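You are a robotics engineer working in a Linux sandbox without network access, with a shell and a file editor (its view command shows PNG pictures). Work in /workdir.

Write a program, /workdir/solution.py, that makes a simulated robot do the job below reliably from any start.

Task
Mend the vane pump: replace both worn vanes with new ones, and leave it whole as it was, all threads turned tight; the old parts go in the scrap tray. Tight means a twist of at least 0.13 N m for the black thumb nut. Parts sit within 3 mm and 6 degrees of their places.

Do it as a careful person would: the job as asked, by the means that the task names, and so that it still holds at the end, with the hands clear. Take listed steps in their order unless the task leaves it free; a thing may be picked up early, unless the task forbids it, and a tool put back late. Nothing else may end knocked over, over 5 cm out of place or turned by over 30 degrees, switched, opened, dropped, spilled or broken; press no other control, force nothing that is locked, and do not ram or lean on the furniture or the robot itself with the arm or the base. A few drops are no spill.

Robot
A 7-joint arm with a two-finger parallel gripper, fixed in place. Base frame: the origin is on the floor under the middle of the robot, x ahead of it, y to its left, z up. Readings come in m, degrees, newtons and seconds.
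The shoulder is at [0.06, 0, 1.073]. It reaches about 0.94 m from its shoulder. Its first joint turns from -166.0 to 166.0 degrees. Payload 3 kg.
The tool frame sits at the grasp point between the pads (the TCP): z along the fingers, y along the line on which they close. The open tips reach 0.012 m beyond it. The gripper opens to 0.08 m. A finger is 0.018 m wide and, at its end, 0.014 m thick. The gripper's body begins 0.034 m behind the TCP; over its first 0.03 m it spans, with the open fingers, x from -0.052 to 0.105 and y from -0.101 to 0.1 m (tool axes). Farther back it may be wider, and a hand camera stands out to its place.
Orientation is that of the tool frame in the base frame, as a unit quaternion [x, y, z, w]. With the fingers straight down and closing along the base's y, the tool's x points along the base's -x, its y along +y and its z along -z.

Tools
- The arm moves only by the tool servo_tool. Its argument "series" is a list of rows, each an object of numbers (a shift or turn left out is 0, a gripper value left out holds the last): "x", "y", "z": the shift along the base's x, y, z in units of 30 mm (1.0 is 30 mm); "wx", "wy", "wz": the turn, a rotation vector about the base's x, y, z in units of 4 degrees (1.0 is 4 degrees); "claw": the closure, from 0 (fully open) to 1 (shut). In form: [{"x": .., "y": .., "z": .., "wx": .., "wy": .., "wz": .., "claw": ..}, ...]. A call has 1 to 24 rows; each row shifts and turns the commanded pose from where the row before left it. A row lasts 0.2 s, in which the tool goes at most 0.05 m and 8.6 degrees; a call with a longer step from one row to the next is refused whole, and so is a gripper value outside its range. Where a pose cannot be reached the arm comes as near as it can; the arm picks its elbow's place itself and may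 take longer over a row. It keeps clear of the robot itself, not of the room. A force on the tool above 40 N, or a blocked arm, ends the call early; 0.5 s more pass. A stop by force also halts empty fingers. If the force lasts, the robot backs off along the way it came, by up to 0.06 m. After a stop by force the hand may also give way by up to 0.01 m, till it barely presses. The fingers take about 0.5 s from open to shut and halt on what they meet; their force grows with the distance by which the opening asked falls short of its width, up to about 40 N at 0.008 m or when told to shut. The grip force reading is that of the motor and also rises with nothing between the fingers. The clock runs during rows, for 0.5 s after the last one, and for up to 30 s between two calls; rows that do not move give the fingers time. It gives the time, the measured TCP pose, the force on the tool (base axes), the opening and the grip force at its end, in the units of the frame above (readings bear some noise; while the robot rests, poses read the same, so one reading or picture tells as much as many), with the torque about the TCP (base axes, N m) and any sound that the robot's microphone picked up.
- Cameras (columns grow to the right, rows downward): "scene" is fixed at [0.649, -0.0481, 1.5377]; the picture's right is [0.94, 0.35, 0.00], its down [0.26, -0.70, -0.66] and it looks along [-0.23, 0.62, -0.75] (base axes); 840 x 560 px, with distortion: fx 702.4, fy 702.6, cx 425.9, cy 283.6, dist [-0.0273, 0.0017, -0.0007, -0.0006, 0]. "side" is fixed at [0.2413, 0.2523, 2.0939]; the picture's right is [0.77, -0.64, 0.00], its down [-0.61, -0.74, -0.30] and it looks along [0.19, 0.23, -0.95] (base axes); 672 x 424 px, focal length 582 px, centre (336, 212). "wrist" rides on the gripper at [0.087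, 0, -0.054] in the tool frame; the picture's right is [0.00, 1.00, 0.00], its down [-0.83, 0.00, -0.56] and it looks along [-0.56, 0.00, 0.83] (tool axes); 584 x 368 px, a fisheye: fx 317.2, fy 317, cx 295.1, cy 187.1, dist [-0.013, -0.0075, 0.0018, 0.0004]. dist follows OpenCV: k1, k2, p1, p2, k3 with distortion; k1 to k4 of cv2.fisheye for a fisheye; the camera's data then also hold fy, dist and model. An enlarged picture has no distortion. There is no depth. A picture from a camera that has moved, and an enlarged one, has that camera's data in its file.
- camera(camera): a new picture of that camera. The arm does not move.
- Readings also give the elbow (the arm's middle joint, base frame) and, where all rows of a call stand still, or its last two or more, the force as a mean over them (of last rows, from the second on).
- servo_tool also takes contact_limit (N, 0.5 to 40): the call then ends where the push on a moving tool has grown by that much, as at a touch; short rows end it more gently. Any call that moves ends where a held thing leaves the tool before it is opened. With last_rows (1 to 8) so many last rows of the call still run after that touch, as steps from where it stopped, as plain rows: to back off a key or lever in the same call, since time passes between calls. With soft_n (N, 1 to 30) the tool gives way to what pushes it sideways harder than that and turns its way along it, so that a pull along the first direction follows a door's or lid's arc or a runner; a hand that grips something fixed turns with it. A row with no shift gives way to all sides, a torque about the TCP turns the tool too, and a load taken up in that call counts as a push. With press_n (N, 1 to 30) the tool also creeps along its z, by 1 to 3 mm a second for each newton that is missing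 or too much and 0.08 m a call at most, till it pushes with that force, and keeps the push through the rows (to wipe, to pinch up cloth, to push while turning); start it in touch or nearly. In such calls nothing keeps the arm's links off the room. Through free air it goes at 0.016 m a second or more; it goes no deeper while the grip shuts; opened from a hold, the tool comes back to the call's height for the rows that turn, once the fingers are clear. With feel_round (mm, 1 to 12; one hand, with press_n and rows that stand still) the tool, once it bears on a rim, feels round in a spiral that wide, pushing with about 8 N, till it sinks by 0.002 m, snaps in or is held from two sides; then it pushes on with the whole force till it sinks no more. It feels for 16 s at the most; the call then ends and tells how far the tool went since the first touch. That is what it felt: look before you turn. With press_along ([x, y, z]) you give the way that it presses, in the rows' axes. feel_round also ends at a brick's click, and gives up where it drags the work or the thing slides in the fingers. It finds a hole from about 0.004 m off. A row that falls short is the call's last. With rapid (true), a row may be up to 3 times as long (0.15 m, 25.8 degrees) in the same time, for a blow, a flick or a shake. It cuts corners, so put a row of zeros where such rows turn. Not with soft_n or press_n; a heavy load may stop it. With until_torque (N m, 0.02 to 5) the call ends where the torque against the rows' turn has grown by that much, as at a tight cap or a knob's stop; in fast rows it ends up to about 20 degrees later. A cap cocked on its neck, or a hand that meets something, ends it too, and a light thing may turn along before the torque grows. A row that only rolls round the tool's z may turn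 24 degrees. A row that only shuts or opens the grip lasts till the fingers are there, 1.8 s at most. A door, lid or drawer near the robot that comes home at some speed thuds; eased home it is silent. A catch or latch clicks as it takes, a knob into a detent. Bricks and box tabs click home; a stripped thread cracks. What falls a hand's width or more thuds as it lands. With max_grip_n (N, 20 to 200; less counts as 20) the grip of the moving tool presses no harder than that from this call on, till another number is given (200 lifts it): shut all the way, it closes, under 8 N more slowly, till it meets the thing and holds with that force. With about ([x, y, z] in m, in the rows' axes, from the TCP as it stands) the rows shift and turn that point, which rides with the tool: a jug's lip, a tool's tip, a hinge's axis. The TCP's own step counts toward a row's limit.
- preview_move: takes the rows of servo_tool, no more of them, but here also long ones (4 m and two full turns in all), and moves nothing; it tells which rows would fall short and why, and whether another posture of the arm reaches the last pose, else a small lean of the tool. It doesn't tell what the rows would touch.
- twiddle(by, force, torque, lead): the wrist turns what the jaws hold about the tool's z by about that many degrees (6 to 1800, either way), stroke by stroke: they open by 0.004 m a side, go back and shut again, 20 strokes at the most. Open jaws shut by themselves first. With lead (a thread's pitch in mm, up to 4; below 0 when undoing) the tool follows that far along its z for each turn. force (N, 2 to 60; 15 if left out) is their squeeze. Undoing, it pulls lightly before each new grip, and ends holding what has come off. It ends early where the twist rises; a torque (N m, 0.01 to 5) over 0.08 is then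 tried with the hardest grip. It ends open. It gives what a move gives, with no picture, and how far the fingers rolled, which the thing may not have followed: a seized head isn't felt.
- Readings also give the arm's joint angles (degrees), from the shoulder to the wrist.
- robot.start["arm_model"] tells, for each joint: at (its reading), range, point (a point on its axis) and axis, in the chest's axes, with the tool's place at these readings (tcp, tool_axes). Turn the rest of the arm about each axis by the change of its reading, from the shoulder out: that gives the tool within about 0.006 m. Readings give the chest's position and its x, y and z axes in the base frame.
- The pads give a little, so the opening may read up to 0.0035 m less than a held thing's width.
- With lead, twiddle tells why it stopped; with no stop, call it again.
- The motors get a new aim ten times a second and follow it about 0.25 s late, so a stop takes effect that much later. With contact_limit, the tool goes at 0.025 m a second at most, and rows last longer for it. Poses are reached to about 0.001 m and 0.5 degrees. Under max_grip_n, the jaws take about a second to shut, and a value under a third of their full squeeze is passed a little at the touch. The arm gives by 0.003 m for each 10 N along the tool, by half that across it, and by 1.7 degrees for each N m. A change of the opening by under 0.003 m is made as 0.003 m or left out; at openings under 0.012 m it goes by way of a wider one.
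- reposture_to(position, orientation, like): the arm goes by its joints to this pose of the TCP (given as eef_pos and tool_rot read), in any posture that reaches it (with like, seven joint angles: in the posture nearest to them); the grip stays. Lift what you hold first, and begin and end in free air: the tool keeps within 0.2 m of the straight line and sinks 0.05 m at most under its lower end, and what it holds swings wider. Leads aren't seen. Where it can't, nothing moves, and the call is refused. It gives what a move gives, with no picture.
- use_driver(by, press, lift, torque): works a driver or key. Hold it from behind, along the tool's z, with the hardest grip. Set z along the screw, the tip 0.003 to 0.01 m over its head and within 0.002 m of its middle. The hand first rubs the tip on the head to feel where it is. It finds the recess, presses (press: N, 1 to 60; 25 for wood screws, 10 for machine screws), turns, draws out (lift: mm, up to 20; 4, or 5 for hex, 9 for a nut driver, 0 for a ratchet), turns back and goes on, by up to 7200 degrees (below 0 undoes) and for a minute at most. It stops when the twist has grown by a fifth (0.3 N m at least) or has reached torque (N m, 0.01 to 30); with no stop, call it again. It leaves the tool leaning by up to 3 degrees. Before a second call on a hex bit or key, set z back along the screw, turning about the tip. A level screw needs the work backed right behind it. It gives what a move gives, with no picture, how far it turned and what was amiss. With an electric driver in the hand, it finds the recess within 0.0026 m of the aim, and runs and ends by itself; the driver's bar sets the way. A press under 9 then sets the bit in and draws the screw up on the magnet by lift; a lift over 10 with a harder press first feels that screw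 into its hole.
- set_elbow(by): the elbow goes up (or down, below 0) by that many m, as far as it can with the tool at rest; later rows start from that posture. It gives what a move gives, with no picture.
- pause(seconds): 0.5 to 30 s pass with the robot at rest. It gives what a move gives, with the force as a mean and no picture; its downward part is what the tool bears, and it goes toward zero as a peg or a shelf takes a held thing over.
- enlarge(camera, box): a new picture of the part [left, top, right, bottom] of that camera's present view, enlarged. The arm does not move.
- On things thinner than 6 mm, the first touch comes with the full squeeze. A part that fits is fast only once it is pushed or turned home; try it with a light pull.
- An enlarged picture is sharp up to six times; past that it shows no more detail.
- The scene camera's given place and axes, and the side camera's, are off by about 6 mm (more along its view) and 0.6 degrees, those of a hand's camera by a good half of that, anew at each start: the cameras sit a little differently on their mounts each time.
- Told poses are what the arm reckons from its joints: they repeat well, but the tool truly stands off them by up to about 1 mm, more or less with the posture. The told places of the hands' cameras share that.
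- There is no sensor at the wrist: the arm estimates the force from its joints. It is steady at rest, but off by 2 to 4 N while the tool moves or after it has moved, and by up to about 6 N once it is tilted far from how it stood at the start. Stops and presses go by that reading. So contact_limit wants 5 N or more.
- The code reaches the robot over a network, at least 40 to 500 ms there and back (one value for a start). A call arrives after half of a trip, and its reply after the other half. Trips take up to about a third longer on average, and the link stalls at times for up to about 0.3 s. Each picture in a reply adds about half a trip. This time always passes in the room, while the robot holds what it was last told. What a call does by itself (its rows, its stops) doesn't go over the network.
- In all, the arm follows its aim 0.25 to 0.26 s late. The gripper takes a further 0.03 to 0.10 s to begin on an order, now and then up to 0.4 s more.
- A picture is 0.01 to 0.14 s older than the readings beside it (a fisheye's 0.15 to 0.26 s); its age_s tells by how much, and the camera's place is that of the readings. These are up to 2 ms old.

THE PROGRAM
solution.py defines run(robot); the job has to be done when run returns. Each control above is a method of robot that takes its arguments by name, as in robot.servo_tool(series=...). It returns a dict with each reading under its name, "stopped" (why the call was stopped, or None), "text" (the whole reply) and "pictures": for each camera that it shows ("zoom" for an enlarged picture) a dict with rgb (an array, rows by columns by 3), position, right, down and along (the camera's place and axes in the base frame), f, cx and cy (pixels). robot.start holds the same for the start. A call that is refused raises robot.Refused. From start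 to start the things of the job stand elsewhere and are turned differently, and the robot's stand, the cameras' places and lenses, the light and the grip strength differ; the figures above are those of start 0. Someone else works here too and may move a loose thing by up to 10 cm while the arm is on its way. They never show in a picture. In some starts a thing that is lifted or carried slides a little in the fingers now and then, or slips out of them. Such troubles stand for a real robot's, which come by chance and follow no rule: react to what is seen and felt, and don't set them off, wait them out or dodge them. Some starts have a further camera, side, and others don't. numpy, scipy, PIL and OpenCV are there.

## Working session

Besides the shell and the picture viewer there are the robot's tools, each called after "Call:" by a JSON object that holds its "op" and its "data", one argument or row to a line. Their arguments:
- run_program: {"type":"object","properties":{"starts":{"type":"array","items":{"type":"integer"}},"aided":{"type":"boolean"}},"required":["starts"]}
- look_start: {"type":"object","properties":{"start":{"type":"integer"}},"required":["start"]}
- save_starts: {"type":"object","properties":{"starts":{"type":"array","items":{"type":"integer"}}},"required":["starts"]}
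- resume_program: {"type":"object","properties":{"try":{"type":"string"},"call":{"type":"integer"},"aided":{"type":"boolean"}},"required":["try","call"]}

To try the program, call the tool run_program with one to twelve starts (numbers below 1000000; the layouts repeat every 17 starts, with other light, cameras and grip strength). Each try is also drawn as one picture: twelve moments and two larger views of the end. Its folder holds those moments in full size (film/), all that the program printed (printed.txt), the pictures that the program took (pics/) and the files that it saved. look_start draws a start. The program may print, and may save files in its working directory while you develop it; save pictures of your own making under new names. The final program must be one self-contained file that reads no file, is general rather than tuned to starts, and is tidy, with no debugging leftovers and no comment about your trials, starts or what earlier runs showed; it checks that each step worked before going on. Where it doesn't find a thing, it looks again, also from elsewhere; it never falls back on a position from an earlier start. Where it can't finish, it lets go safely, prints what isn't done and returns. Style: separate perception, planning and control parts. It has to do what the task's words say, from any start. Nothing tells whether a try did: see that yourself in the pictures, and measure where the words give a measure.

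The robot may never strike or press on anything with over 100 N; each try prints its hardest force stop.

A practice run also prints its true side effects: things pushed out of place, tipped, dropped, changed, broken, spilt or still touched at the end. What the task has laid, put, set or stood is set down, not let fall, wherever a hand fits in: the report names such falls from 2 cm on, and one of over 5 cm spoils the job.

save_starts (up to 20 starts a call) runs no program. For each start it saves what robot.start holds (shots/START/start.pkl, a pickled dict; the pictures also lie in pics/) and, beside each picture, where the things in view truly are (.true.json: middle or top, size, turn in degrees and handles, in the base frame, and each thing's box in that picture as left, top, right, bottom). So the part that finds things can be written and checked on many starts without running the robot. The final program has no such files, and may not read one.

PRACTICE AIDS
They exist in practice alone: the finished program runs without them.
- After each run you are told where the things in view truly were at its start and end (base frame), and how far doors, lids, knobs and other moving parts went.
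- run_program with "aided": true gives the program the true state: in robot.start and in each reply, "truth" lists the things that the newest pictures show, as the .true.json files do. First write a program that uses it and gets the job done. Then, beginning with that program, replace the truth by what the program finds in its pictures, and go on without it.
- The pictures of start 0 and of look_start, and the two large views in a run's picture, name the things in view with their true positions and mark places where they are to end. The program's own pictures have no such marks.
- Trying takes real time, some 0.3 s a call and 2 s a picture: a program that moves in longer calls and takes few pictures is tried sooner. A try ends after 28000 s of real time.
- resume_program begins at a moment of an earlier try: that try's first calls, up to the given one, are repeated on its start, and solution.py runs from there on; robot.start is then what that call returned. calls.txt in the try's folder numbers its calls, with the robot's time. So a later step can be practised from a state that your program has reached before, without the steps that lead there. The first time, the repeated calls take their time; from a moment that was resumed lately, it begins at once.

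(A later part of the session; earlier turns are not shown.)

```bash
cd /workdir && sed -n '205,250p;540,595p' runs/013_start0/log.txt | cut -c1-330
```

```text
 STEP put a worn vane in the scrap tray t=463.9 #161
    #162 servo_17 t=470.8 [-11.7, -9.1, 105.1] h=-100 z=[0.01, -0.0, -1.0] F=[-0.2, 0.6, -0.3] T=0.18 gap=80.1 q=[61, 39, -8, 95, 6, 45, 14]  
    #163 picture 21 inspect worn vane {'camera': 'wrist', 'box': [211, 97, 384, 269]}
    #164 servo_17 t=475.6 [7.0, -11.5, 97.2] h=180 z=[-0.26, 0.01, -0.97] F=[-1.0, 0.4, 0.8] T=0.26 gap=80.1 q=[61, 40, -13, 96, 33, 46, 72]  
    #165 picture 22 inspect worn vane {'camera': 'wrist', 'box': [205, 101, 382, 278]}
  INSPECT worn vane 0.74 [-13.2, -11.1, 30.3] h=1 z=[-0.0, -0.0, 1.0] TRUE err [-1.2, 0.7, -0.6] yaw -0 tilt 0 cpu 0.4 pic 22
    #166 servo_17 t=480.6 [-289.5, 3.7, 117.5] h=-100 z=[0.05, 0.26, -0.96] F=[-0.7, 0.3, -0.1] T=0.07 gap=80.1 q=[84, 53, -12, 74, 0, 42, 43]  
    #167 picture 23 inspect scrap tray {'camera': 'wrist', 'box': [137, 27, 454, 345]}
    #168 servo_13 t=484.6 [-235.7, 24.0, 118.0] h=-40 z=[-0.2, 0.16, -0.97] F=[0.3, -0.2, 1.5] T=0.21 gap=80.1 q=[62, 50, 9, 78, 0, 38, -27]  
    #169 picture 24 inspect scrap tray {'camera': 'wrist', 'box': [136, 28, 454, 345]}
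  SEARCH scrap tray r25 [([-279.0, 61.0, 12.0], 0.68)] cpu 1.8 pic 24
  INSPECT scrap tray 0.69 [-279.0, 60.7, 12.0] h=32 z=[-0.0, 0.0, 1.0] TRUE err [-1.1, 1.7, 0.1] yaw 32 tilt 0 cpu 2.2 pic 24
  PICK worn vane [-24.0, -11.5, 43.3] h=0 z=[0.0, 0.0, -1.0] w=4.0 o=14.0 back=0.0 cost=0.6 fit=True
    #170 servo_16 t=493.2 [-23.6, -11.7, 89.7] h=0 z=[-0.0, 0.0, -1.0] F=[-0.8, 0.8, 0.0] T=0.15 gap=13.9 q=[43, 41, 12, 95, -12, 44, -73]  
    #171 servo_12 t=496.4 [-23.4, -11.6, 43.2] h=0 z=[0.0, 0.0, -1.0] F=[-0.8, 0.9, 1.5] T=0.31 gap=13.9 q=[44, 46, 11, 94, -13, 40, -72] {'contact_limit': 8} 
    #172 servo_3 t=498.3 [-23.4, -11.7, 43.0] h=-0 z=[-0.0, 0.0, -1.0] F=[-1.5, 0.7, 1.4] T=0.27 gap=3.2 q=[44, 46, 11, 94, -13, 40, -71] {'max_grip_n': 30} 
    #173 servo_11 t=501.4 [-23.5, -11.4, 93.4] h=-0 z=[-0.0, 0.0, -1.0] F=[-0.3, 0.2, 0.5] T=0.1 gap=3.2 q=[44, 41, 11, 95, -11, 44, -73] {'contact_limit': 20} 
  PUT [-262.1, 57.7, 30.1] h=90 z=[0.0, 0.21, -0.98] thing [-262.1, 70.7, 19.9] h=90 z=[-0.0, -0.21, 0.98]
    #174 servo_17 t=505.6 [-262.4, 57.1, 58.9] h=90 z=[0.01, 0.21, -0.98] F=[-0.5, 1.3, 0.2] T=0.21 gap=3.2 q=[59, 71, 22, 51, -34, 52, -139]  
    #175 servo_6 t=507.7 [-261.5, 57.9, 35.9] h=90 z=[-0.0, 0.21, -0.98] F=[-0.4, 0.8, -0.1] T=0.27 gap=3.2 q=[60, 74, 22, 48, -33, 51, -140] {'contact_limit': 7} 
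    #176 servo_6 t=509.8 [-262.4, 58.2, 29.6] h=90 z=[0.0, 0.2, -0.98] F=[-1.0, 0.2, 0.6] T=0.11 gap=3.2 q=[60, 75, 22, 46, -33, 52, -141] {'contact_limit': 6} stopped in row 6: the force on the tool changed by as much as was asked; the commanded pose now lies on the row's line, as far along as the tool got
  RELEASE [-262.4, 71.2, 19.3] h=90 z=[-0.0, -0.2, 0.98]
    #177 servo_2 t=511.1 [-262.5, 58.2, 29.6] h=90 z=[0.0, 0.2, -0.98] F=[-0.9, 0.3, -0.1] T=0.13 gap=14.3 q=[60, 75, 22, 46, -33, 52, -141]  
    #178 servo_6 t=513.2 [-262.4, 57.8, 54.4] h=90 z=[0.0, 0.2, -0.98] F=[-0.1, 0.3, 0.0] T=0.1 gap=14.3 q=[60, 72, 23, 49, -33, 52, -140] {'contact_limit': 20} 
    #179 servo_10 t=515.7 [-259.7, 54.3, 74.0] h=94 z=[0.0, 0.07, -1.0] F=[0.2, 1.4, 0.3] T=0.14 gap=80.1 q=[64, 80, 23, 27, -26, 70, -152]  out of reach, approached as far as the arm can: row 5 (row 5: the arm is stretched; short by 0.005 m and 4.0 degrees)
Trouble in the step 'put a worn vane in the scrap tray': the arm did not get there (out of reach).
    #180 servo_2 t=517.0 [-260.0, 53.5, 78.0] h=94 z=[0.0, 0.07, -1.0] F=[0.0, 0.2, 0.5] T=0.12 gap=80.1 q=[64, 77, 19, 32, -22, 68, -152] {'contact_limit': 20} 
    #181 servo_8 t=518.8 [-259.3, 52.1, 83.7] h=94 z=[0.0, 0.05, -1.0] F=[-0.1, 0.7, -0.3] T=0.28 gap=80.1 q=[66, 81, 17, 23, -19, 73, -155]  out of reach, approached as far as the arm can: row 3 (row 3: the arm is stretched; short by 0.002 m and 4.0 degrees)
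Trouble in the step 'put a worn vane in the scrap tray': the arm did not get there (out of reach).
    #182 servo_2 t=520.0 [-259.2, 52.1, 88.3] h=94 z=[-0.0, 0.05, -1.0] F=[-1.0, 0.8, -0.3] T=0.03 gap=80.1 q=[65, 77, 16, 30, -18, 70, -154] {'contact_limit': 20} 
    #183 servo_8 t=521.6 [-259.7, 51.2, 88.6] h=95 z=[-0.0, 0.04, -1.0] F=[-0.2, 0.8, 0.0] T=0.19 gap=80.1 q=[66, 80, 17, 23, -18, 74, -155]  out of reach, approached as far as the arm can: row 3 (row 3: the arm is stretched; short by 0.001 m and 3.0 degrees)
Trouble in the step 'put a worn vane in the scrap tray': the arm did not get there (out of reach).
    #184 servo_2 t=522.9 [-259.3, 51.6, 93.8] h=95 z=[-0.0, 0.04, -1.0] F=[0.0, 0.3, 0.4] T=0.1 gap=80.1 q=[65, 77, 16, 30, -17, 71, -155] {'contact_limit': 20} 
    #185 servo_8 t=525.6 [-258.5, 48.9, 86.1] h=98 z=[-0.05, 0.29, -0.96] F=[-0.5, 1.9, -0.1] T=0.19 gap=80.1 q=[67, 59, 4, 67, -13, 37, -153]  
    #186 picture 25 inspect worn vane {'camera': 'wrist', 'box': [206, 100, 383, 276]}
    #187 servo_21 t=531.2 [-231.4, 60.7, 81.1] h=-20 z=[-0.47, 0.17, -0.86] F=[-0.3, 0.1, 1.7] T=0.27 gap=80.1 q=[61, 59, 6, 69, 31, 35, -73]  
    #188 picture 26 inspect worn vane {'camera': 'wrist', 'box': [207, 99, 384, 277]}
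  SEARCH worn vane r25 [([-263.0, 77.0, 18.0], 0.87)] cpu 1.8 pic 26
  INSPECT worn vane 0.87 [-263.1, 77.0, 18.1] h=-90 z=[-0.0, -0.0, 1.0] TRUE err [-0.1, 0.3, -0.8] yaw 90 tilt 0 cpu 2.1 pic 26
    #189 servo_7 t=536.1 [-225.4, 40.0, 118.0] h=-20 z=[-0.24, 0.09, -0.97] F=[-0.4, 2.0, 0.2] T=0.24 gap=80.1 q=[69, 54, -3, 69, 19, 47, -59]  
    #190 picture 27 inspect scrap tray {'camera': 'wrist', 'box': [135, 28, 452, 345]}
    #191 servo_13 t=540.1 [-269.2, 4.5, 118.0] h=-80 z=[-0.05, 0.26, -0.96] F=[-0.5, -0.5, 0.2] T=0.21 gap=80.1 q=[92, 52, -24, 80, 21, 37, 8]  
    #192 picture 28 inspect scrap tray {'camera': 'wrist', 'box': [135, 26, 453, 343]}
  INSPECT scrap tray 0.70 [-279.7, 60.6, 12.0] h=32 z=[-0.0, 0.0, 1.0] TRUE err [-1.8, 1.6, 0.1] yaw 32 tilt 0 cpu 0.4 pic 28
 STEP put a new vane in the rotor t=540.1 #192
    #193 servo_24 t=546.5 [275.6, 72.9, 90.7] h=-120 z=[-0.0, -0.0, -1.0] F=[-1.1, 1.1, 0.1] T=0.19 gap=80.1 q=[47, 64, -28, 58, 28, 63, 5]  
 STEP see that a worn vane is still in the scrap tray t=1135.0 #440
    #441 servo_17 t=1140.0 [-296.1, 39.1, 87.0] h=-80 z=[-0.04, 0.26, -0.96] F=[-0.6, 1.1, 0.8] T=0.37 gap=79.6 q=[77, 62, -5, 61, 0, 42, 21]  
    #442 picture 61 inspect worn vane {'camera': 'wrist', 'box': [206, 98, 383, 274]}
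    #443 servo_11 t=1143.7 [-273.6, 33.5, 80.5] h=-40 z=[-0.38, 0.32, -0.87] F=[0.5, 1.6, 1.8] T=0.44 gap=79.6 q=[56, 57, 19, 80, -2, 17, -29]  
    #444 picture 62 inspect worn vane {'camera': 'wrist', 'box': [206, 98, 382, 275]}
  INSPECT worn vane 0.85 [-298.4, 54.3, 18.1] h=-60 z=[0.0, 0.0, 1.0] TRUE err [-0.7, 0.9, -0.8] yaw -60 tilt 0 cpu 0.3 pic 62
    #445 servo_7 t=1146.7 [-235.8, 23.5, 117.9] h=-40 z=[-0.2, 0.17, -0.97] F=[1.0, 0.6, 1.4] T=0.31 gap=79.6 q=[58, 50, 13, 79, -5, 37, -24]  
    #446 picture 63 inspect scrap tray {'camera': 'wrist', 'box': [136, 28, 453, 345]}
    #447 servo_13 t=1150.7 [-289.4, 4.0, 118.0] h=-100 z=[0.05, 0.26, -0.97] F=[0.5, 0.9, 1.0] T=0.2 gap=79.6 q=[82, 52, -10, 73, -3, 42, 44]  
    #448 picture 64 inspect scrap tray {'camera': 'wrist', 'box': [137, 27, 454, 344]}
  SEARCH scrap tray r25 [([-279.0, 61.0, 12.0], 0.68)] cpu 1.4 pic 64
  INSPECT scrap tray 0.68 [-278.7, 60.7, 12.0] h=-148 z=[-0.0, 0.0, 1.0] TRUE err [-0.8, 1.7, 0.1] yaw 32 tilt 0 cpu 1.7 pic 64
 STEP see that a worn vane is still in the scrap tray t=1150.7 #448
    #449 servo_9 t=1155.5 [-265.7, 61.8, 86.6] h=-100 z=[0.05, 0.26, -0.97] F=[0.2, 1.8, 1.3] T=0.11 gap=79.6 q=[77, 66, -8, 53, -2, 49, 40]  
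    #450 picture 65 inspect worn vane {'camera': 'wrist', 'box': [206, 98, 384, 276]}
    #451 servo_15 t=1158.1 [-261.6, 62.0, 86.2] h=-83 z=[0.02, 0.12, -0.99] F=[-0.7, 1.5, 0.1] T=0.25 gap=79.6 q=[72, 79, -3, 27, 0, 68, 20]  out of reach, approached as far as the arm can: row 6 (row 6: the arm is stretched; short by 0.001 m and 6.0 degrees)
Trouble in the step 'see that a worn vane is still in the scrap tray': the arm did not get there (out of reach).
    #452 servo_2 t=1159.4 [-260.6, 61.7, 91.5] h=-83 z=[0.02, 0.11, -0.99] F=[-1.4, 2.5, -0.4] T=0.23 gap=79.6 q=[72, 76, -3, 31, -1, 66, 20] {'contact_limit': 20} 
    #453 servo_8 t=1160.9 [-261.1, 61.2, 92.2] h=-83 z=[0.01, 0.11, -0.99] F=[-0.8, 0.7, 1.4] T=0.16 gap=79.6 q=[72, 79, -2, 25, 0, 69, 19]  out of reach, approached as far as the arm can: row 3 (row 3: the arm is stretched; short by 0.001 m and 6.0 degrees)
Trouble in the step 'see that a worn vane is still in the scrap tray': the arm did not get there (out of reach).
    #454 servo_2 t=1162.2 [-261.2, 61.0, 97.0] h=-83 z=[0.01, 0.11, -0.99] F=[-0.7, 0.6, 0.1] T=0.26 gap=79.6 q=[72, 76, -3, 30, 0, 68, 19] {'contact_limit': 20} 
    #455 servo_8 t=1163.7 [-260.3, 60.3, 96.4] h=-83 z=[0.01, 0.1, -0.99] F=[-0.5, 0.5, -0.1] T=0.17 gap=79.6 q=[72, 75, -3, 32, 0, 67, 19]  out of reach, approached as far as the arm can: row 3 (row 3: the arm is stretched; short by 0.001 m and 6.0 degrees)
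Trouble in the step 'see that a worn vane is still in the scrap tray': the arm did not get there (out of reach).
    #456 servo_2 t=1164.9 [-259.9, 60.5, 101.5] h=-83 z=[0.01, 0.1, -0.99] F=[0.4, 0.7, 1.1] T=0.2 gap=79.6 q=[72, 74, -3, 33, 0, 67, 19] {'contact_limit': 20} 
    #457 servo_8 t=1166.5 [-260.5, 60.0, 101.8] h=-83 z=[0.01, 0.1, -1.0] F=[-0.2, 1.3, 0.3] T=0.11 gap=79.6 q=[71, 79, -3, 23, 0, 72, 19]  out of reach, approached as far as the arm can: row 3 (row 3: the arm is stretched; short by 0.001 m and 6.0 degrees)
Trouble in the step 'see that a worn vane is still in the scrap tray': the arm did not get there (out of reach).
    #458 servo_2 t=1167.7 [-260.1, 60.0, 107.2] h=-83 z=[0.01, 0.1, -1.0] F=[0.2, 0.9, 0.3] T=0.11 gap=79.6 q=[72, 74, -2, 32, 0, 68, 19] {'contact_limit': 20} 
    #459 servo_8 t=1169.6 [-259.5, 59.3, 106.2] h=-83 z=[0.01, 0.09, -1.0] F=[-0.2, 0.1, -0.9] T=0.27 gap=79.6 q=[71, 75, -2, 29, 0, 70, 18]  out of reach, approached as far as the arm can: row 3 (row 3: the arm is stretched; short by 0.002 m and 5.0 degrees)
Trouble in the step 'see that a worn vane is still in the scrap tray': the arm did not get there (out of reach).
    #460 servo_2 t=1171.1 [-260.1, 59.4, 112.1] h=-83 z=[0.01, 0.09, -1.0] F=[-1.2, -0.4, -0.2] T=0.07 gap=79.6 q=[72, 74, -2, 31, 0, 69, 18] {'contact_limit': 20} 
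    #461 servo_8 t=1172.6 [-259.2, 58.1, 111.7] h=-82 z=[0.01, 0.08, -1.0] F=[-0.5, 0.2, -0.2] T=0.16 gap=79.6 q=[71, 79, -2, 23, 0, 73, 18]  out of reach, approached as far as the arm can: row 3 (row 3: the arm is stretched; short by 0.003 m and 5.0 degrees)
Trouble in the step 'see that a worn vane is still in the scrap tray': the arm did not get there (out of reach).
    #462 servo_2 t=1173.8 [-259.7, 58.1, 117.5] h=-82 z=[0.01, 0.08, -1.0] F=[0.6, 1.6, 0.7] T=0.1 gap=79.6 q=[71, 74, -2, 31, 0, 70, 18] {'contact_limit': 20} 
    #463 servo_8 t=1175.6 [-258.9, 57.8, 117.2] h=-82 z=[0.01, 0.08, -1.0] F=[0.3, 0.3, 1.1] T=0.28 gap=79.6 q=[71, 74, -2, 29, 0, 71, 18]  out of reach, approached as far as the arm can: row 3 (row 3: the arm is stretched; short by 0.002 m and 4.0 degrees)
Trouble in the step 'see that a worn vane is still in the scrap tray': the arm did not get there (out of reach).
    #464 servo_2 t=1176.8 [-258.7, 57.3, 121.9] h=-82 z=[0.01, 0.08, -1.0] F=[-1.0, -0.1, -0.2] T=0.18 gap=79.6 q=[71, 72, -2, 33, 0, 70, 18] {'contact_limit': 20} 
    #465 servo_8 t=1178.4 [-258.0, 57.1, 122.3] h=-82 z=[0.01, 0.07, -1.0] F=[-0.7, 0.3, 0.3] T=0.09 gap=79.6 q=[71, 73, -2, 32, 0, 71, 18]  out of reach, approached as far as the arm can: row 3 (row 3: the arm is stretched; short by 0.003 m and 4.0 degrees)
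Trouble in the step 'see that a worn vane is still in the scrap tray': the arm did not get there (out of reach).
    #466 servo_2 t=1179.6 [-258.3, 56.1, 126.9] h=-82 z=[0.01, 0.07, -1.0] F=[-0.6, 1.1, -1.4] T=0.1 gap=79.6 q=[71, 71, -2, 34, 0, 70, 18] {'contact_limit': 20} 
    #467 servo_8 t=1181.3 [-258.2, 56.1, 127.1] h=-82 z=[0.01, 0.07, -1.0] F=[-0.6, 1.3, -1.4] T=0.1 gap=79.6 q=[71, 71, -2, 34, 0, 70, 18]  out of reach, approached as far as the arm can: row 3 (row 3: the arm is stretched; short by 0.003 m and 4.0 degrees)
Trouble in the step 'see that a worn vane is still in the scrap tray': the arm did not get there (out of reach).
    #468 servo_2 t=1182.6 [-258.2, 56.3, 132.1] h=-82 z=[0.01, 0.07, -1.0] F=[-0.3, 1.3, -0.9] T=0.07 gap=79.6 q=[71, 71, -2, 34, 0, 71, 18] {'contact_limit': 20} 
    #469 servo_8 t=1184.1 [-258.1, 56.4, 131.9] h=-82 z=[0.0, 0.06, -1.0] F=[-0.4, 0.8, -0.6] T=0.1 gap=79.6 q=[71, 73, -1, 30, 0, 72, 17]  out of reach, approached as far as the arm can: row 3 (row 3: the arm is stretched; short by 0.003 m and 3.0 degrees)
Trouble in the step 'see that a worn vane is still in the scrap tray': the arm did not get there (out of reach).
    #470 servo_2 t=1185.4 [-258.2, 56.5, 136.8] h=-82 z=[-0.0, 0.06, -1.0] F=[-0.3, 1.1, -0.8] T=0.1 gap=79.6 q=[71, 72, -1, 30, 0, 73, 17] {'contact_limit': 20} 
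    #471 servo_8 t=1186.9 [-258.1, 56.4, 136.7] h=-82 z=[-0.0, 0.06, -1.0] F=[-0.3, 1.1, -0.8] T=0.1 gap=79.6 q=[71, 72, -1, 30, 0, 73, 17]  out of reach, approached as far as the arm can: row 3 (row 3: the arm is stretched; short by 0.003 m and 4.0 degrees)
Trouble in the step 'see that a worn vane is still in the scrap tray': the arm did not get there (out of reach).
    #472 servo_2 t=1188.2 [-258.1, 56.0, 142.2] h=-82 z=[0.0, 0.06, -1.0] F=[-0.8, 0.6, -1.1] T=0.17 gap=79.6 q=[71, 71, -1, 31, 0, 73, 17] {'contact_limit': 20} 
    #473 servo_8 t=1189.7 [-258.1, 56.0, 142.2] h=-82 z=[0.0, 0.06, -1.0] F=[-0.7, 0.7, -1.0] T=0.17 gap=79.6 q=[71, 71, -1, 31, 0, 73, 17]  out of reach, approached as far as the arm can: row 3 (row 3: the arm is stretched; short by 0.003 m and 4.0 degrees)
Trouble in the step 'see that a worn vane is still in the scrap tray': the arm did not get there (out of reach).
    #474 servo_2 t=1191.0 [-258.2, 56.1, 147.1] h=-82 z=[0.0, 0.06, -1.0] F=[-0.9, -0.1, -0.9] T=0.1 gap=79.6 q=[71, 71, -1, 31, 0, 73, 17] {'contact_limit': 20} 
    #475 servo_4 t=1192.4 [-257.5, 53.9, 195.4] h=-82 z=[0.0, 0.06, -1.0] F=[-0.8, 0.8, 1.3] T=0.19 gap=79.6 q=[71, 69, -2, 27, 0, 79, 17]  out of reach, approached as far as the arm can: row 3 (row 3: the arm is stretched; short by 0.025 m and 0.0 degrees)
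The hand did not get clear: the arm did not get there (out of reach).
Not done: see that a worn vane is still in the scrap tray; see that the pump is whole.
```

```bash
cd /workdir && grep -v '^    ' runs/013_start9/log.txt | head -90 | cut -c1-260
```

```text
 STEP find the pump t=0.0 #0
  EXCESS 2.6062115376024053
  ORIGIN [ -0.83 574.77 740.5 ] -44.93 camera [-0.03  2.67 -2.98] [-0.   -0.16 -0.14]
 STEP find the scrap tray and the new vanes t=40.0 #15
  SEARCH scrap tray r420 [([-290.0, 82.0, 15.0], 0.38)] cpu 2.9 pic 6
  SEARCH scrap tray r25 [([-291.0, 83.0, 15.0], 0.32), ([-273.0, 78.0, 12.0], 0.21)] cpu 2.1 pic 8
  INSPECT scrap tray 0.32 [-290.5, 82.6, 14.7] h=163 z=[-0.0, -0.0, 1.0] TRUE err [30.2, -8.5, 3.2] yaw -17 tilt 0 cpu 2.5 pic 8
  SEARCH scrap tray r135 [([9.0, -1.0, 12.0], 0.19), ([25.0, -3.0, 12.0], 0.15)] cpu 2.1 pic 10
  SEARCH scrap tray r135 [([-30.0, 5.0, 12.0], 0.07), ([-3.0, 12.0, 12.0], 0.07)] cpu 2.0 pic 12
  SEARCH scrap tray r135 [([35.0, -20.0, 12.0], 0.17), ([18.0, -6.0, 12.0], 0.11)] cpu 1.9 pic 14
  SEARCH scrap tray r135 [([-22.0, -8.0, 12.0], 0.12), ([41.0, -8.0, 12.0], 0.11)] cpu 2.1 pic 16
  SEARCH scrap tray r135 [([-311.0, 73.0, 12.0], 0.36), ([-327.0, 76.0, 12.0], 0.3)] cpu 2.1 pic 18
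  SEARCH scrap tray r25 [([-311.0, 73.0, 12.0], 0.39), ([-329.0, 70.0, 12.0], 0.25)] cpu 1.6 pic 20
  INSPECT scrap tray 0.39 [-310.8, 72.7, 12.0] h=73 z=[0.0, -0.0, 1.0] TRUE err [10.0, -18.3, 0.5] yaw -17 tilt 0 cpu 2.0 pic 20
  SEARCH scrap tray r25 [([-328.0, 71.0, 12.0], 0.31)] cpu 1.8 pic 22
  INSPECT scrap tray 0.31 [-327.9, 71.0, 12.0] h=-17 z=[0.0, -0.0, 1.0] TRUE err [-7.1, -20.0, 0.5] yaw -17 tilt 0 cpu 2.1 pic 22
  SEARCH scrap tray r135 [([305.0, 99.0, 12.0], 0.03), ([288.0, 117.0, 12.0], 0.03)] cpu 2.0 pic 24
  SEARCH scrap tray r135 [([-281.0, -284.0, 12.0], 0.08), ([-219.0, -283.0, 12.0], 0.05)] cpu 1.9 pic 26
  SEARCH scrap tray r135 [([288.0, -190.0, 12.0], 0.03), ([237.0, -283.0, 12.0], 0.03)] cpu 2.0 pic 28
Trouble in the step 'find the scrap tray and the new vanes': the scrap tray is not to be seen.
  SEARCH scrap tray r420 [([-296.0, 83.0, 16.0], 0.44)] cpu 2.4 pic 31
  SEARCH scrap tray r25 [([-295.0, 84.0, 15.0], 0.33), ([-280.0, 79.0, 12.0], 0.22)] cpu 1.8 pic 33
  INSPECT scrap tray 0.33 [-294.7, 83.7, 14.6] h=163 z=[-0.0, 0.0, 1.0] TRUE err [26.1, -7.3, 3.1] yaw -17 tilt 0 cpu 2.2 pic 33
  SEARCH scrap tray r135 [([25.0, -3.0, 12.0], 0.17), ([13.0, -13.0, 12.0], 0.12)] cpu 1.9 pic 35
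  SEARCH scrap tray r135 [([-26.0, 2.0, 12.0], 0.08)] cpu 1.9 pic 37
  SEARCH scrap tray r135 [([34.0, -20.0, 12.0], 0.17), ([-14.0, -19.0, 12.0], 0.11)] cpu 2.0 pic 39
  SEARCH scrap tray r135 [([41.0, -8.0, 12.0], 0.11), ([-5.0, -8.0, 12.0], 0.11)] cpu 2.0 pic 41
  SEARCH scrap tray r135 [([-327.0, 76.0, 12.0], 0.34), ([-297.0, 85.0, 12.0], 0.31)] cpu 2.1 pic 43
  SEARCH scrap tray r25 [([-327.0, 72.0, 12.0], 0.32)] cpu 1.7 pic 45
  INSPECT scrap tray 0.32 [-327.2, 72.0, 12.0] h=-17 z=[0.0, -0.0, 1.0] TRUE err [-6.4, -19.0, 0.5] yaw -17 tilt 0 cpu 2.1 pic 45
  SEARCH scrap tray r25 [([-304.0, 87.0, 12.0], 0.37), ([-288.0, 83.0, 12.0], 0.29)] cpu 1.8 pic 47
  INSPECT scrap tray 0.37 [-303.6, 87.3, 12.0] h=-17 z=[0.0, 0.0, 1.0] TRUE err [17.2, -3.8, 0.5] yaw -17 tilt 0 cpu 2.1 pic 47
  SEARCH scrap tray r135 [([305.0, 115.0, 12.0], 0.03), ([289.0, 99.0, 12.0], 0.03)] cpu 1.9 pic 49
  SEARCH scrap tray r135 [([-399.0, -276.0, 12.0], 0.05), ([-272.0, -275.0, 12.0], 0.05)] cpu 2.0 pic 51
  SEARCH scrap tray r135 [([372.0, -282.0, 12.0], 0.03), ([219.0, -283.0, 12.0], 0.03)] cpu 1.9 pic 53
Trouble in the step 'find the scrap tray and the new vanes': the scrap tray is not to be seen.
  SEARCH scrap tray r420 [([-299.0, 84.0, 15.0], 0.44)] cpu 2.5 pic 56
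  SEARCH scrap tray r25 [([-305.0, 87.0, 12.0], 0.37), ([-286.0, 81.0, 12.0], 0.28)] cpu 1.9 pic 58
  INSPECT scrap tray 0.37 [-305.2, 87.2, 12.0] h=163 z=[0.0, -0.0, 1.0] TRUE err [15.6, -3.8, 0.5] yaw -17 tilt 0 cpu 2.2 pic 58
  SEARCH scrap tray r135 [([23.0, -3.0, 12.0], 0.18), ([8.0, -11.0, 12.0], 0.12)] cpu 1.9 pic 60
  SEARCH scrap tray r135 [([7.0, 12.0, 12.0], 0.08), ([-30.0, 6.0, 12.0], 0.08)] cpu 1.9 pic 62
  SEARCH scrap tray r135 [([36.0, -20.0, 12.0], 0.17), ([16.0, -5.0, 12.0], 0.12)] cpu 1.9 pic 64
  SEARCH scrap tray r135 [([-4.0, -8.0, 12.0], 0.11), ([41.0, -8.0, 12.0], 0.11)] cpu 1.8 pic 66
  SEARCH scrap tray r135 [([-326.0, 80.0, 12.0], 0.36), ([-310.0, 72.0, 12.0], 0.32)] cpu 1.9 pic 68
  SEARCH scrap tray r25 [([-326.0, 77.0, 12.0], 0.33)] cpu 1.8 pic 70
  INSPECT scrap tray 0.33 [-325.6, 77.1, 12.0] h=-17 z=[0.0, -0.0, 1.0] TRUE err [-4.8, -13.9, 0.5] yaw -17 tilt 0 cpu 2.1 pic 70
  SEARCH scrap tray r25 [([-311.0, 73.0, 12.0], 0.4), ([-329.0, 68.0, 12.0], 0.23)] cpu 1.9 pic 72
  INSPECT scrap tray 0.40 [-311.0, 73.0, 12.0] h=73 z=[0.0, -0.0, 1.0] TRUE err [9.8, -18.0, 0.5] yaw -17 tilt 0 cpu 2.3 pic 72
  SEARCH scrap tray r135 [([310.0, 99.0, 12.0], 0.04), ([299.0, 115.0, 12.0], 0.04)] cpu 2.1 pic 74
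  SEARCH scrap tray r135 [([-400.0, -276.0, 12.0], 0.05), ([-219.0, -276.0, 12.0], 0.05)] cpu 2.1 pic 76
  SEARCH scrap tray r135 [([182.0, -277.0, 12.0], 0.04), ([204.0, -282.0, 12.0], 0.03)] cpu 2.1 pic 78
Trouble in the step 'find the scrap tray and the new vanes': the scrap tray is not to be seen.
  SEARCH scrap tray r420 [([-290.0, 81.0, 16.0], 0.39), ([-327.0, 83.0, 12.0], 0.36)] cpu 2.7 pic 81
  SEARCH scrap tray r25 [([-293.0, 83.0, 12.0], 0.32), ([-278.0, 79.0, 12.0], 0.21)] cpu 2.1 pic 83
  INSPECT scrap tray 0.32 [-293.0, 83.5, 12.0] h=163 z=[0.0, -0.0, 1.0] TRUE err [27.8, -7.5, 0.5] yaw -17 tilt 0 cpu 2.5 pic 83
  SEARCH scrap tray r25 [([-321.0, 92.0, 12.0], 0.65), ([-329.0, 72.0, 12.0], 0.23)] cpu 1.8 pic 85
  INSPECT scrap tray 0.65 [-321.1, 92.1, 12.0] h=-17 z=[0.0, -0.0, 1.0] TRUE err [-0.3, 1.1, 0.5] yaw -17 tilt 0 cpu 2.2 pic 85
  SEARCH vane rack r420 [([301.0, 69.0, 7.0], 0.55), ([394.0, 283.0, 7.0], 0.41)] cpu 2.5 pic 85
  SEARCH vane rack r25 [([300.0, 69.0, 7.0], 0.64)] cpu 2.2 pic 87
  INSPECT vane rack 0.64 [300.3, 69.5, 7.0] h=180 z=[0.0, -0.0, 1.0]  cpu 2.6 pic 87
  SEARCH new vane r50 [([326.0, 69.0, 18.0], 0.86)] cpu 2.0 pic 89
  SEARCH new vane r50 [([274.0, 69.0, 18.0], 0.83)] cpu 1.5 pic 89
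 STEP take a thumb nut off t=519.8 #207
  PICK thumb nut [42.0, 0.0, 86.3] h=-120 z=[0.0, 0.0, -1.0] w=22.0 o=42.0 back=0.0 cost=0.4 fit=True
  PUT [-165.0, -45.0, 24.0] h=-120 z=[0.0, 0.0, -1.0] thing [-165.1, -45.1, 11.8] h=-0 z=[0.0, 0.0, 1.0]
  RELEASE [-164.7, -44.6, 11.9] h=-0 z=[-0.0, 0.0, 1.0]
 STEP take a thumb nut off t=625.8 #239
  PICK thumb nut [-42.0, 0.0, 86.3] h=-120 z=[0.0, 0.0, -1.0] w=22.0 o=42.0 back=0.0 cost=0.4 fit=True
  PUT [165.0, -55.0, 24.0] h=-120 z=[0.0, 0.0, -1.0] thing [165.1, -54.8, 12.5] h=-0 z=[0.0, 0.0, 1.0]
  RELEASE [164.8, -54.5, 12.2] h=-0 z=[-0.0, -0.0, 1.0]
 STEP take the oil baffle off t=726.4 #272
  PICK oil baffle [0.0, 0.0, 68.5] h=0 z=[0.0, 0.0, -1.0] w=46.0 o=66.0 back=0.0 cost=0.9 fit=True
  PUT [-105.0, 135.0, 14.5] h=-60 z=[0.0, 0.0, -1.0] thing [-104.8, 134.7, 7.0] h=-60 z=[0.0, 0.0, 1.0]
  RELEASE [-104.7, 134.6, 7.3] h=-60 z=[-0.0, -0.0, 1.0]
 STEP take the end cover off t=748.0 #281
  PICK end cover [0.0, 0.0, 59.5] h=0 z=[0.0, 0.0, -1.0] w=59.2 o=79.2 back=0.0 cost=0.4 fit=True
  PUT [125.0, 115.0, 13.5] h=-30 z=[0.0, 0.0, -1.0] thing [124.6, 115.2, 8.6] h=-30 z=[0.0, 0.0, 1.0]
  RELEASE [124.7, 115.5, 8.8] h=-30 z=[-0.0, 0.0, 1.0]
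 STEP take the stator ring off t=770.0 #291
  PICK stator ring [0.0, 0.0, 38.0] h=0 z=[0.0, 0.0, -1.0] w=59.2 o=79.2 back=0.0 cost=0.4 fit=True
  PUT [-245.0, -65.0, 22.0] h=0 z=[0.0, 0.0, -1.0] thing [-244.6, -65.0, 14.9] h=0 z=[0.0, 0.0, 1.0]
  RELEASE [-244.5, -65.5, 15.2] h=-0 z=[0.0, 0.0, 1.0]
 STEP put a worn vane in the scrap tray t=792.8 #300
  INSPECT worn vane 0.76 [12.9, -11.6, 31.0] h=-1 z=[0.0, -0.0, 1.0] TRUE err [-1.4, -0.4, 0.5] yaw -0 tilt 0 cpu 0.4 pic 91
  INSPECT scrap tray 0.75 [-321.7, 92.1, 12.0] h=-17 z=[0.0, -0.0, 1.0] TRUE err [-0.9, 1.1, 0.5] yaw -17 tilt 0 cpu 0.4 pic 93
  PICK worn vane [24.0, -11.5, 43.3] h=0 z=[0.0, 0.0, -1.0] w=4.0 o=14.0 back=0.0 cost=0.7 fit=True
  PUT [-291.4, 86.2, 31.3] h=0 z=[0.0, 0.0, -1.0] thing [-302.8, 86.2, 18.0] h=0 z=[0.0, 0.0, 1.0]
  RELEASE [-303.3, 86.7, 18.4] h=0 z=[0.0, -0.0, 1.0]
  INSPECT worn vane 0.84 [-303.0, 86.8, 18.7] h=0 z=[0.0, -0.0, 1.0] TRUE err [-0.6, 0.0, 0.2] yaw -0 tilt 0 cpu 0.4 pic 95
  INSPECT scrap tray 0.74 [-321.5, 92.0, 12.0] h=-17 z=[0.0, -0.0, 1.0] TRUE err [-0.7, 1.0, 0.5] yaw -17 tilt 0 cpu 0.4 pic 97
```

```bash
cd /workdir && sed -n '125,175p' runs/013_start1/log.txt | cut -c1-400
```

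```text
  RELEASE [215.1, -55.4, 12.0] h=-0 z=[0.0, 0.0, 1.0]
    #106 servo_2 t=334.5 [215.1, -55.4, 24.0] h=-0 z=[-0.0, -0.0, -1.0] F=[2.0, -0.4, -1.9] T=0.22 gap=42.0 q=[8, 40, 18, 112, -24, 30, -90]  
    #107 servo_5 t=336.4 [214.8, -55.2, 44.7] h=0 z=[-0.0, 0.0, -1.0] F=[-2.7, 0.9, -1.0] T=-0.03 gap=42.0 q=[7, 37, 20, 113, -23, 32, -91] {'contact_limit': 20} 
 STEP take the oil baffle off t=336.4 #107
  PICK oil baffle [0.0, 0.0, 68.5] h=0 z=[0.0, 0.0, -1.0] w=46.0 o=66.0 back=0.0 cost=0.9 fit=True
    #108 servo_16 t=340.8 [0.0, -0.3, 89.4] h=-0 z=[-0.0, -0.0, -1.0] F=[-1.0, 1.4, -0.6] T=-0.03 gap=66.1 q=[25, 37, 24, 107, -22, 40, -71]  
    #109 servo_6 t=342.8 [-0.3, 0.2, 68.4] h=0 z=[-0.0, -0.0, -1.0] F=[-1.3, 3.1, 0.5] T=0.1 gap=66.1 q=[26, 39, 23, 106, -23, 38, -71] {'contact_limit': 8} 
    #110 servo_3 t=344.6 [-0.3, 0.0, 68.2] h=0 z=[-0.0, 0.0, -1.0] F=[-1.1, 3.1, 0.5] T=0.09 gap=45.2 q=[26, 39, 23, 106, -23, 38, -71] {'max_grip_n': 30} 
    #111 servo_5 t=346.5 [-0.5, -0.3, 91.6] h=0 z=[-0.0, -0.0, -1.0] F=[-0.8, 1.2, -1.5] T=0.02 gap=45.2 q=[25, 36, 24, 107, -22, 40, -72] {'contact_limit': 20} 
  PUT [-115.0, -135.0, 14.5] h=0 z=[0.0, 0.0, -1.0] thing [-114.7, -135.0, 7.1] h=0 z=[0.0, 0.0, 1.0]
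    #112 servo_13 t=350.0 [-114.3, -134.1, 47.2] h=-0 z=[-0.0, -0.0, -1.0] F=[-1.3, 2.9, 0.6] T=0.01 gap=45.2 q=[35, 29, 24, 130, -28, 25, -52]  
    #113 servo_7 t=352.2 [-115.5, -135.3, 20.4] h=0 z=[-0.0, -0.0, -1.0] F=[0.7, 2.8, 0.8] T=0.03 gap=45.2 q=[37, 33, 21, 129, -31, 22, -50] {'contact_limit': 7} 
    #114 servo_6 t=354.0 [-115.5, -135.4, 14.0] h=0 z=[0.0, -0.0, -1.0] F=[-1.5, 0.9, -2.1] T=0.1 gap=45.2 q=[37, 34, 20, 128, -31, 22, -50] {'contact_limit': 6} stopped in row 5: the force on the tool passed its limit at 40 N (the readings are from after the stop); the commanded pose is now the measured one
  RELEASE [-115.3, -135.4, 6.6] h=0 z=[-0.0, 0.0, 1.0]
    #115 servo_2 t=355.5 [-115.6, -135.3, 14.1] h=0 z=[0.0, -0.0, -1.0] F=[-1.5, 1.1, -1.4] T=0.09 gap=66.1 q=[37, 34, 20, 128, -31, 22, -50]  
    #116 servo_6 t=357.5 [-115.7, -135.1, 44.6] h=0 z=[0.0, -0.0, -1.0] F=[-0.6, 1.5, 0.7] T=0.03 gap=66.1 q=[35, 29, 24, 130, -28, 24, -52] {'contact_limit': 20} 
 STEP take the end cover off t=357.5 #116
  PICK end cover [0.0, 0.0, 59.5] h=0 z=[0.0, 0.0, -1.0] w=59.2 o=79.2 back=0.0 cost=0.4 fit=True
    #117 servo_14 t=361.5 [-0.4, -0.0, 83.9] h=-0 z=[-0.0, 0.0, -1.0] F=[-1.9, 0.0, -0.3] T=0.13 gap=79.2 q=[24, 38, 25, 107, -23, 39, -71]  
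    #118 servo_7 t=363.8 [-0.1, 0.4, 59.8] h=-0 z=[-0.0, 0.0, -1.0] F=[-0.7, 1.4, -0.9] T=0.11 gap=79.2 q=[25, 40, 23, 106, -25, 37, -70] {'contact_limit': 8} 
    #119 servo_3 t=365.5 [-0.2, 0.3, 59.5] h=-0 z=[0.0, 0.01, -1.0] F=[-0.5, 0.5, 1.5] T=0.11 gap=58.6 q=[26, 40, 23, 106, -25, 37, -69] {'max_grip_n': 30} 
    #120 servo_7 t=367.8 [-0.1, 1.0, 92.1] h=-0 z=[0.0, 0.01, -1.0] F=[-0.5, 2.1, -1.9] T=-0.11 gap=58.6 q=[24, 37, 25, 107, -23, 40, -71] {'contact_limit': 20} 
  PUT [95.0, -145.0, 13.5] h=0 z=[0.0, 0.0, -1.0] thing [95.1, -145.0, 8.7] h=0 z=[0.0, 0.0, 1.0]
    #121 servo_13 t=370.5 [86.2, -133.7, 55.1] h=0 z=[-0.0, 0.0, -1.0] F=[-0.1, 1.9, -0.3] T=-0.04 gap=0.0 q=[12, 25, 23, 135, -26, 23, -76]  stopped in row 10: the held thing left the tool; the commanded pose is now the measured one
Trouble in the step 'take the end cover off': it slipped out of the fingers.
  RELEASE [86.3, -133.7, 50.3] h=0 z=[0.0, -0.0, 1.0]
    #122 servo_2 t=372.2 [86.1, -133.6, 55.1] h=0 z=[0.0, -0.0, -1.0] F=[0.2, 2.4, 0.0] T=-0.04 gap=79.5 q=[12, 25, 23, 135, -26, 23, -76]  
    #123 servo_5 t=374.1 [85.8, -133.9, 80.0] h=0 z=[0.0, -0.0, -1.0] F=[0.7, 3.1, 0.8] T=0.0 gap=79.5 q=[10, 21, 27, 136, -22, 26, -79] {'contact_limit': 20} 
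    #124 servo_7 t=376.4 [85.6, -133.5, 260.6] h=0 z=[-0.0, -0.0, -1.0] F=[-1.1, 1.2, 1.1] T=-0.08 gap=79.5 q=[3, -3, 36, 133, 2, 49, -97]  
    #125 repost0 t=378.7 [0.3, -0.0, 259.8] h=-41 z=[0.0, 0.0, -1.0] F=[0.6, 0.9, 2.1] T=0.09 gap=79.5 q=[40, 18, 9, 104, -3, 56, -42]  
    #126 servo_13 t=382.2 [86.1, -132.7, 123.9] h=-60 z=[-0.0, -0.0, -1.0] F=[-1.4, -0.1, 0.0] T=0.12 gap=79.5 q=[34, 12, 4, 137, -2, 30, -33]  
    #127 picture 13 inspect end cover {'camera': 'wrist', 'box': [137, 28, 453, 345]}
    #128 servo_17 t=387.1 [86.6, -132.8, 124.0] h=-140 z=[0.0, 0.0, -1.0] F=[0.6, 0.5, -0.4] T=0.04 gap=79.5 q=[44, 12, -4, 137, 2, 29, 43]  
    #129 picture 14 inspect end cover {'camera': 'wrist', 'box': [135, 28, 452, 345]}
  SEARCH end cover r25 [([66.0, -100.0, 19.0], 0.67)] cpu 2.3 pic 14
  INSPECT end cover 0.67 [66.2, -99.9, 18.7] h=1 z=[0.1, -0.15, 0.98] TRUE err [1.2, -2.6, 4.7] yaw -2 tilt 10 cpu 2.7 pic 14
  PICK end cover [66.6, -100.5, 23.1] h=1 z=[-0.1, 0.15, -0.98] w=59.2 o=79.2 back=0.0 cost=1.3 fit=True
    #130 servo_23 t=396.4 [66.7, -100.2, 51.4] h=1 z=[-0.1, 0.15, -0.98] F=[-0.7, 0.4, -0.8] T=0.14 gap=79.5 q=[16, 28, 21, 134, -15, 11, -86]  
    #131 servo_1 t=397.4 [66.9, -100.4, 52.8] h=1 z=[-0.1, 0.15, -0.98] F=[-0.1, 0.9, -0.4] T=0.1 gap=79.5 q=[16, 28, 21, 134, -15, 11, -86]  
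    #132 servo_8 t=399.9 [66.2, -100.1, 22.9] h=1 z=[-0.09, 0.15, -0.98] F=[-0.8, 2.1, 1.6] T=0.01 gap=79.5 q=[20, 32, 17, 133, -17, 7, -84] {'contact_limit': 8} 
    #133 servo_3 t=401.5 [66.2, -100.3, 22.9] h=1 z=[-0.09, 0.16, -0.98] F=[-0.4, 1.5, 1.1] T=0.04 gap=58.6 q=[20, 32, 17, 133, -17, 7, -84] {'max_grip_n': 30} 
    #134 servo_6 t=403.7 [66.3, -100.6, 53.3] h=1 z=[-0.09, 0.16, -0.98] F=[-0.3, 2.4, -0.8] T=-0.08 gap=58.6 q=[16, 28, 21, 134, -15, 11, -85] {'contact_limit': 20} 
  PUT [95.0, -145.0, 13.5] h=0 z=[0.0, 0.0, -1.0] thing [95.4, -145.0, 9.3] h=0 z=[0.0, -0.0, 1.0]
    #135 servo_9 t=406.3 [94.8, -144.6, 44.8] h=0 z=[0.0, -0.0, -1.0] F=[0.6, 2.6, -1.5] T=0.14 gap=58.6 q=[21, 24, 14, 137, -18, 20, -83]  
    #136 servo_7 t=408.6 [95.5, -145.3, 20.0] h=-0 z=[-0.0, -0.0, -1.0] F=[-0.3, -0.4, 0.6] T=0.15 gap=58.6 q=[23, 28, 12, 136, -20, 17, -81] {'contact_limit': 7} 
    #137 servo_7 t=410.1 [95.8, -145.2, 18.1] h=-0 z=[-0.0, -0.0, -1.0] F=[-4.2, -0.4, 1.1] T=0.16 gap=58.6 q=[23, 28, 12, 135, -20, 16, -81] {'contact_limit': 6} stopped in row 3: the force on the tool changed by as much as was asked; the commanded pose now lies on the row's line, as far along as the tool got
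  RELEASE [96.2, -145.2, 13.9] h=-0 z=[0.0, 0.0, 1.0]
    #138 servo_2 t=411.6 [95.9, -145.1, 18.1] h=-0 z=[-0.0, -0.0, -1.0] F=[-3.7, 0.4, 0.1] T=0.15 gap=79.5 q=[23, 28, 12, 135, -20, 16, -81]  
    #139 servo_6 t=413.7 [95.4, -145.0, 43.6] h=-0 z=[-0.0, -0.0, -1.0] F=[-1.7, 1.7, -1.4] T=-0.06 gap=79.5 q=[21, 24, 14, 137, -18, 19, -83] {'contact_limit': 20} 
 STEP take the stator ring off t=413.7 #139
  PICK stator ring [0.0, 0.0, 38.0] h=0 z=[0.0, 0.0, -1.0] w=59.2 o=79.2 back=0.0 cost=0.3 fit=True
```

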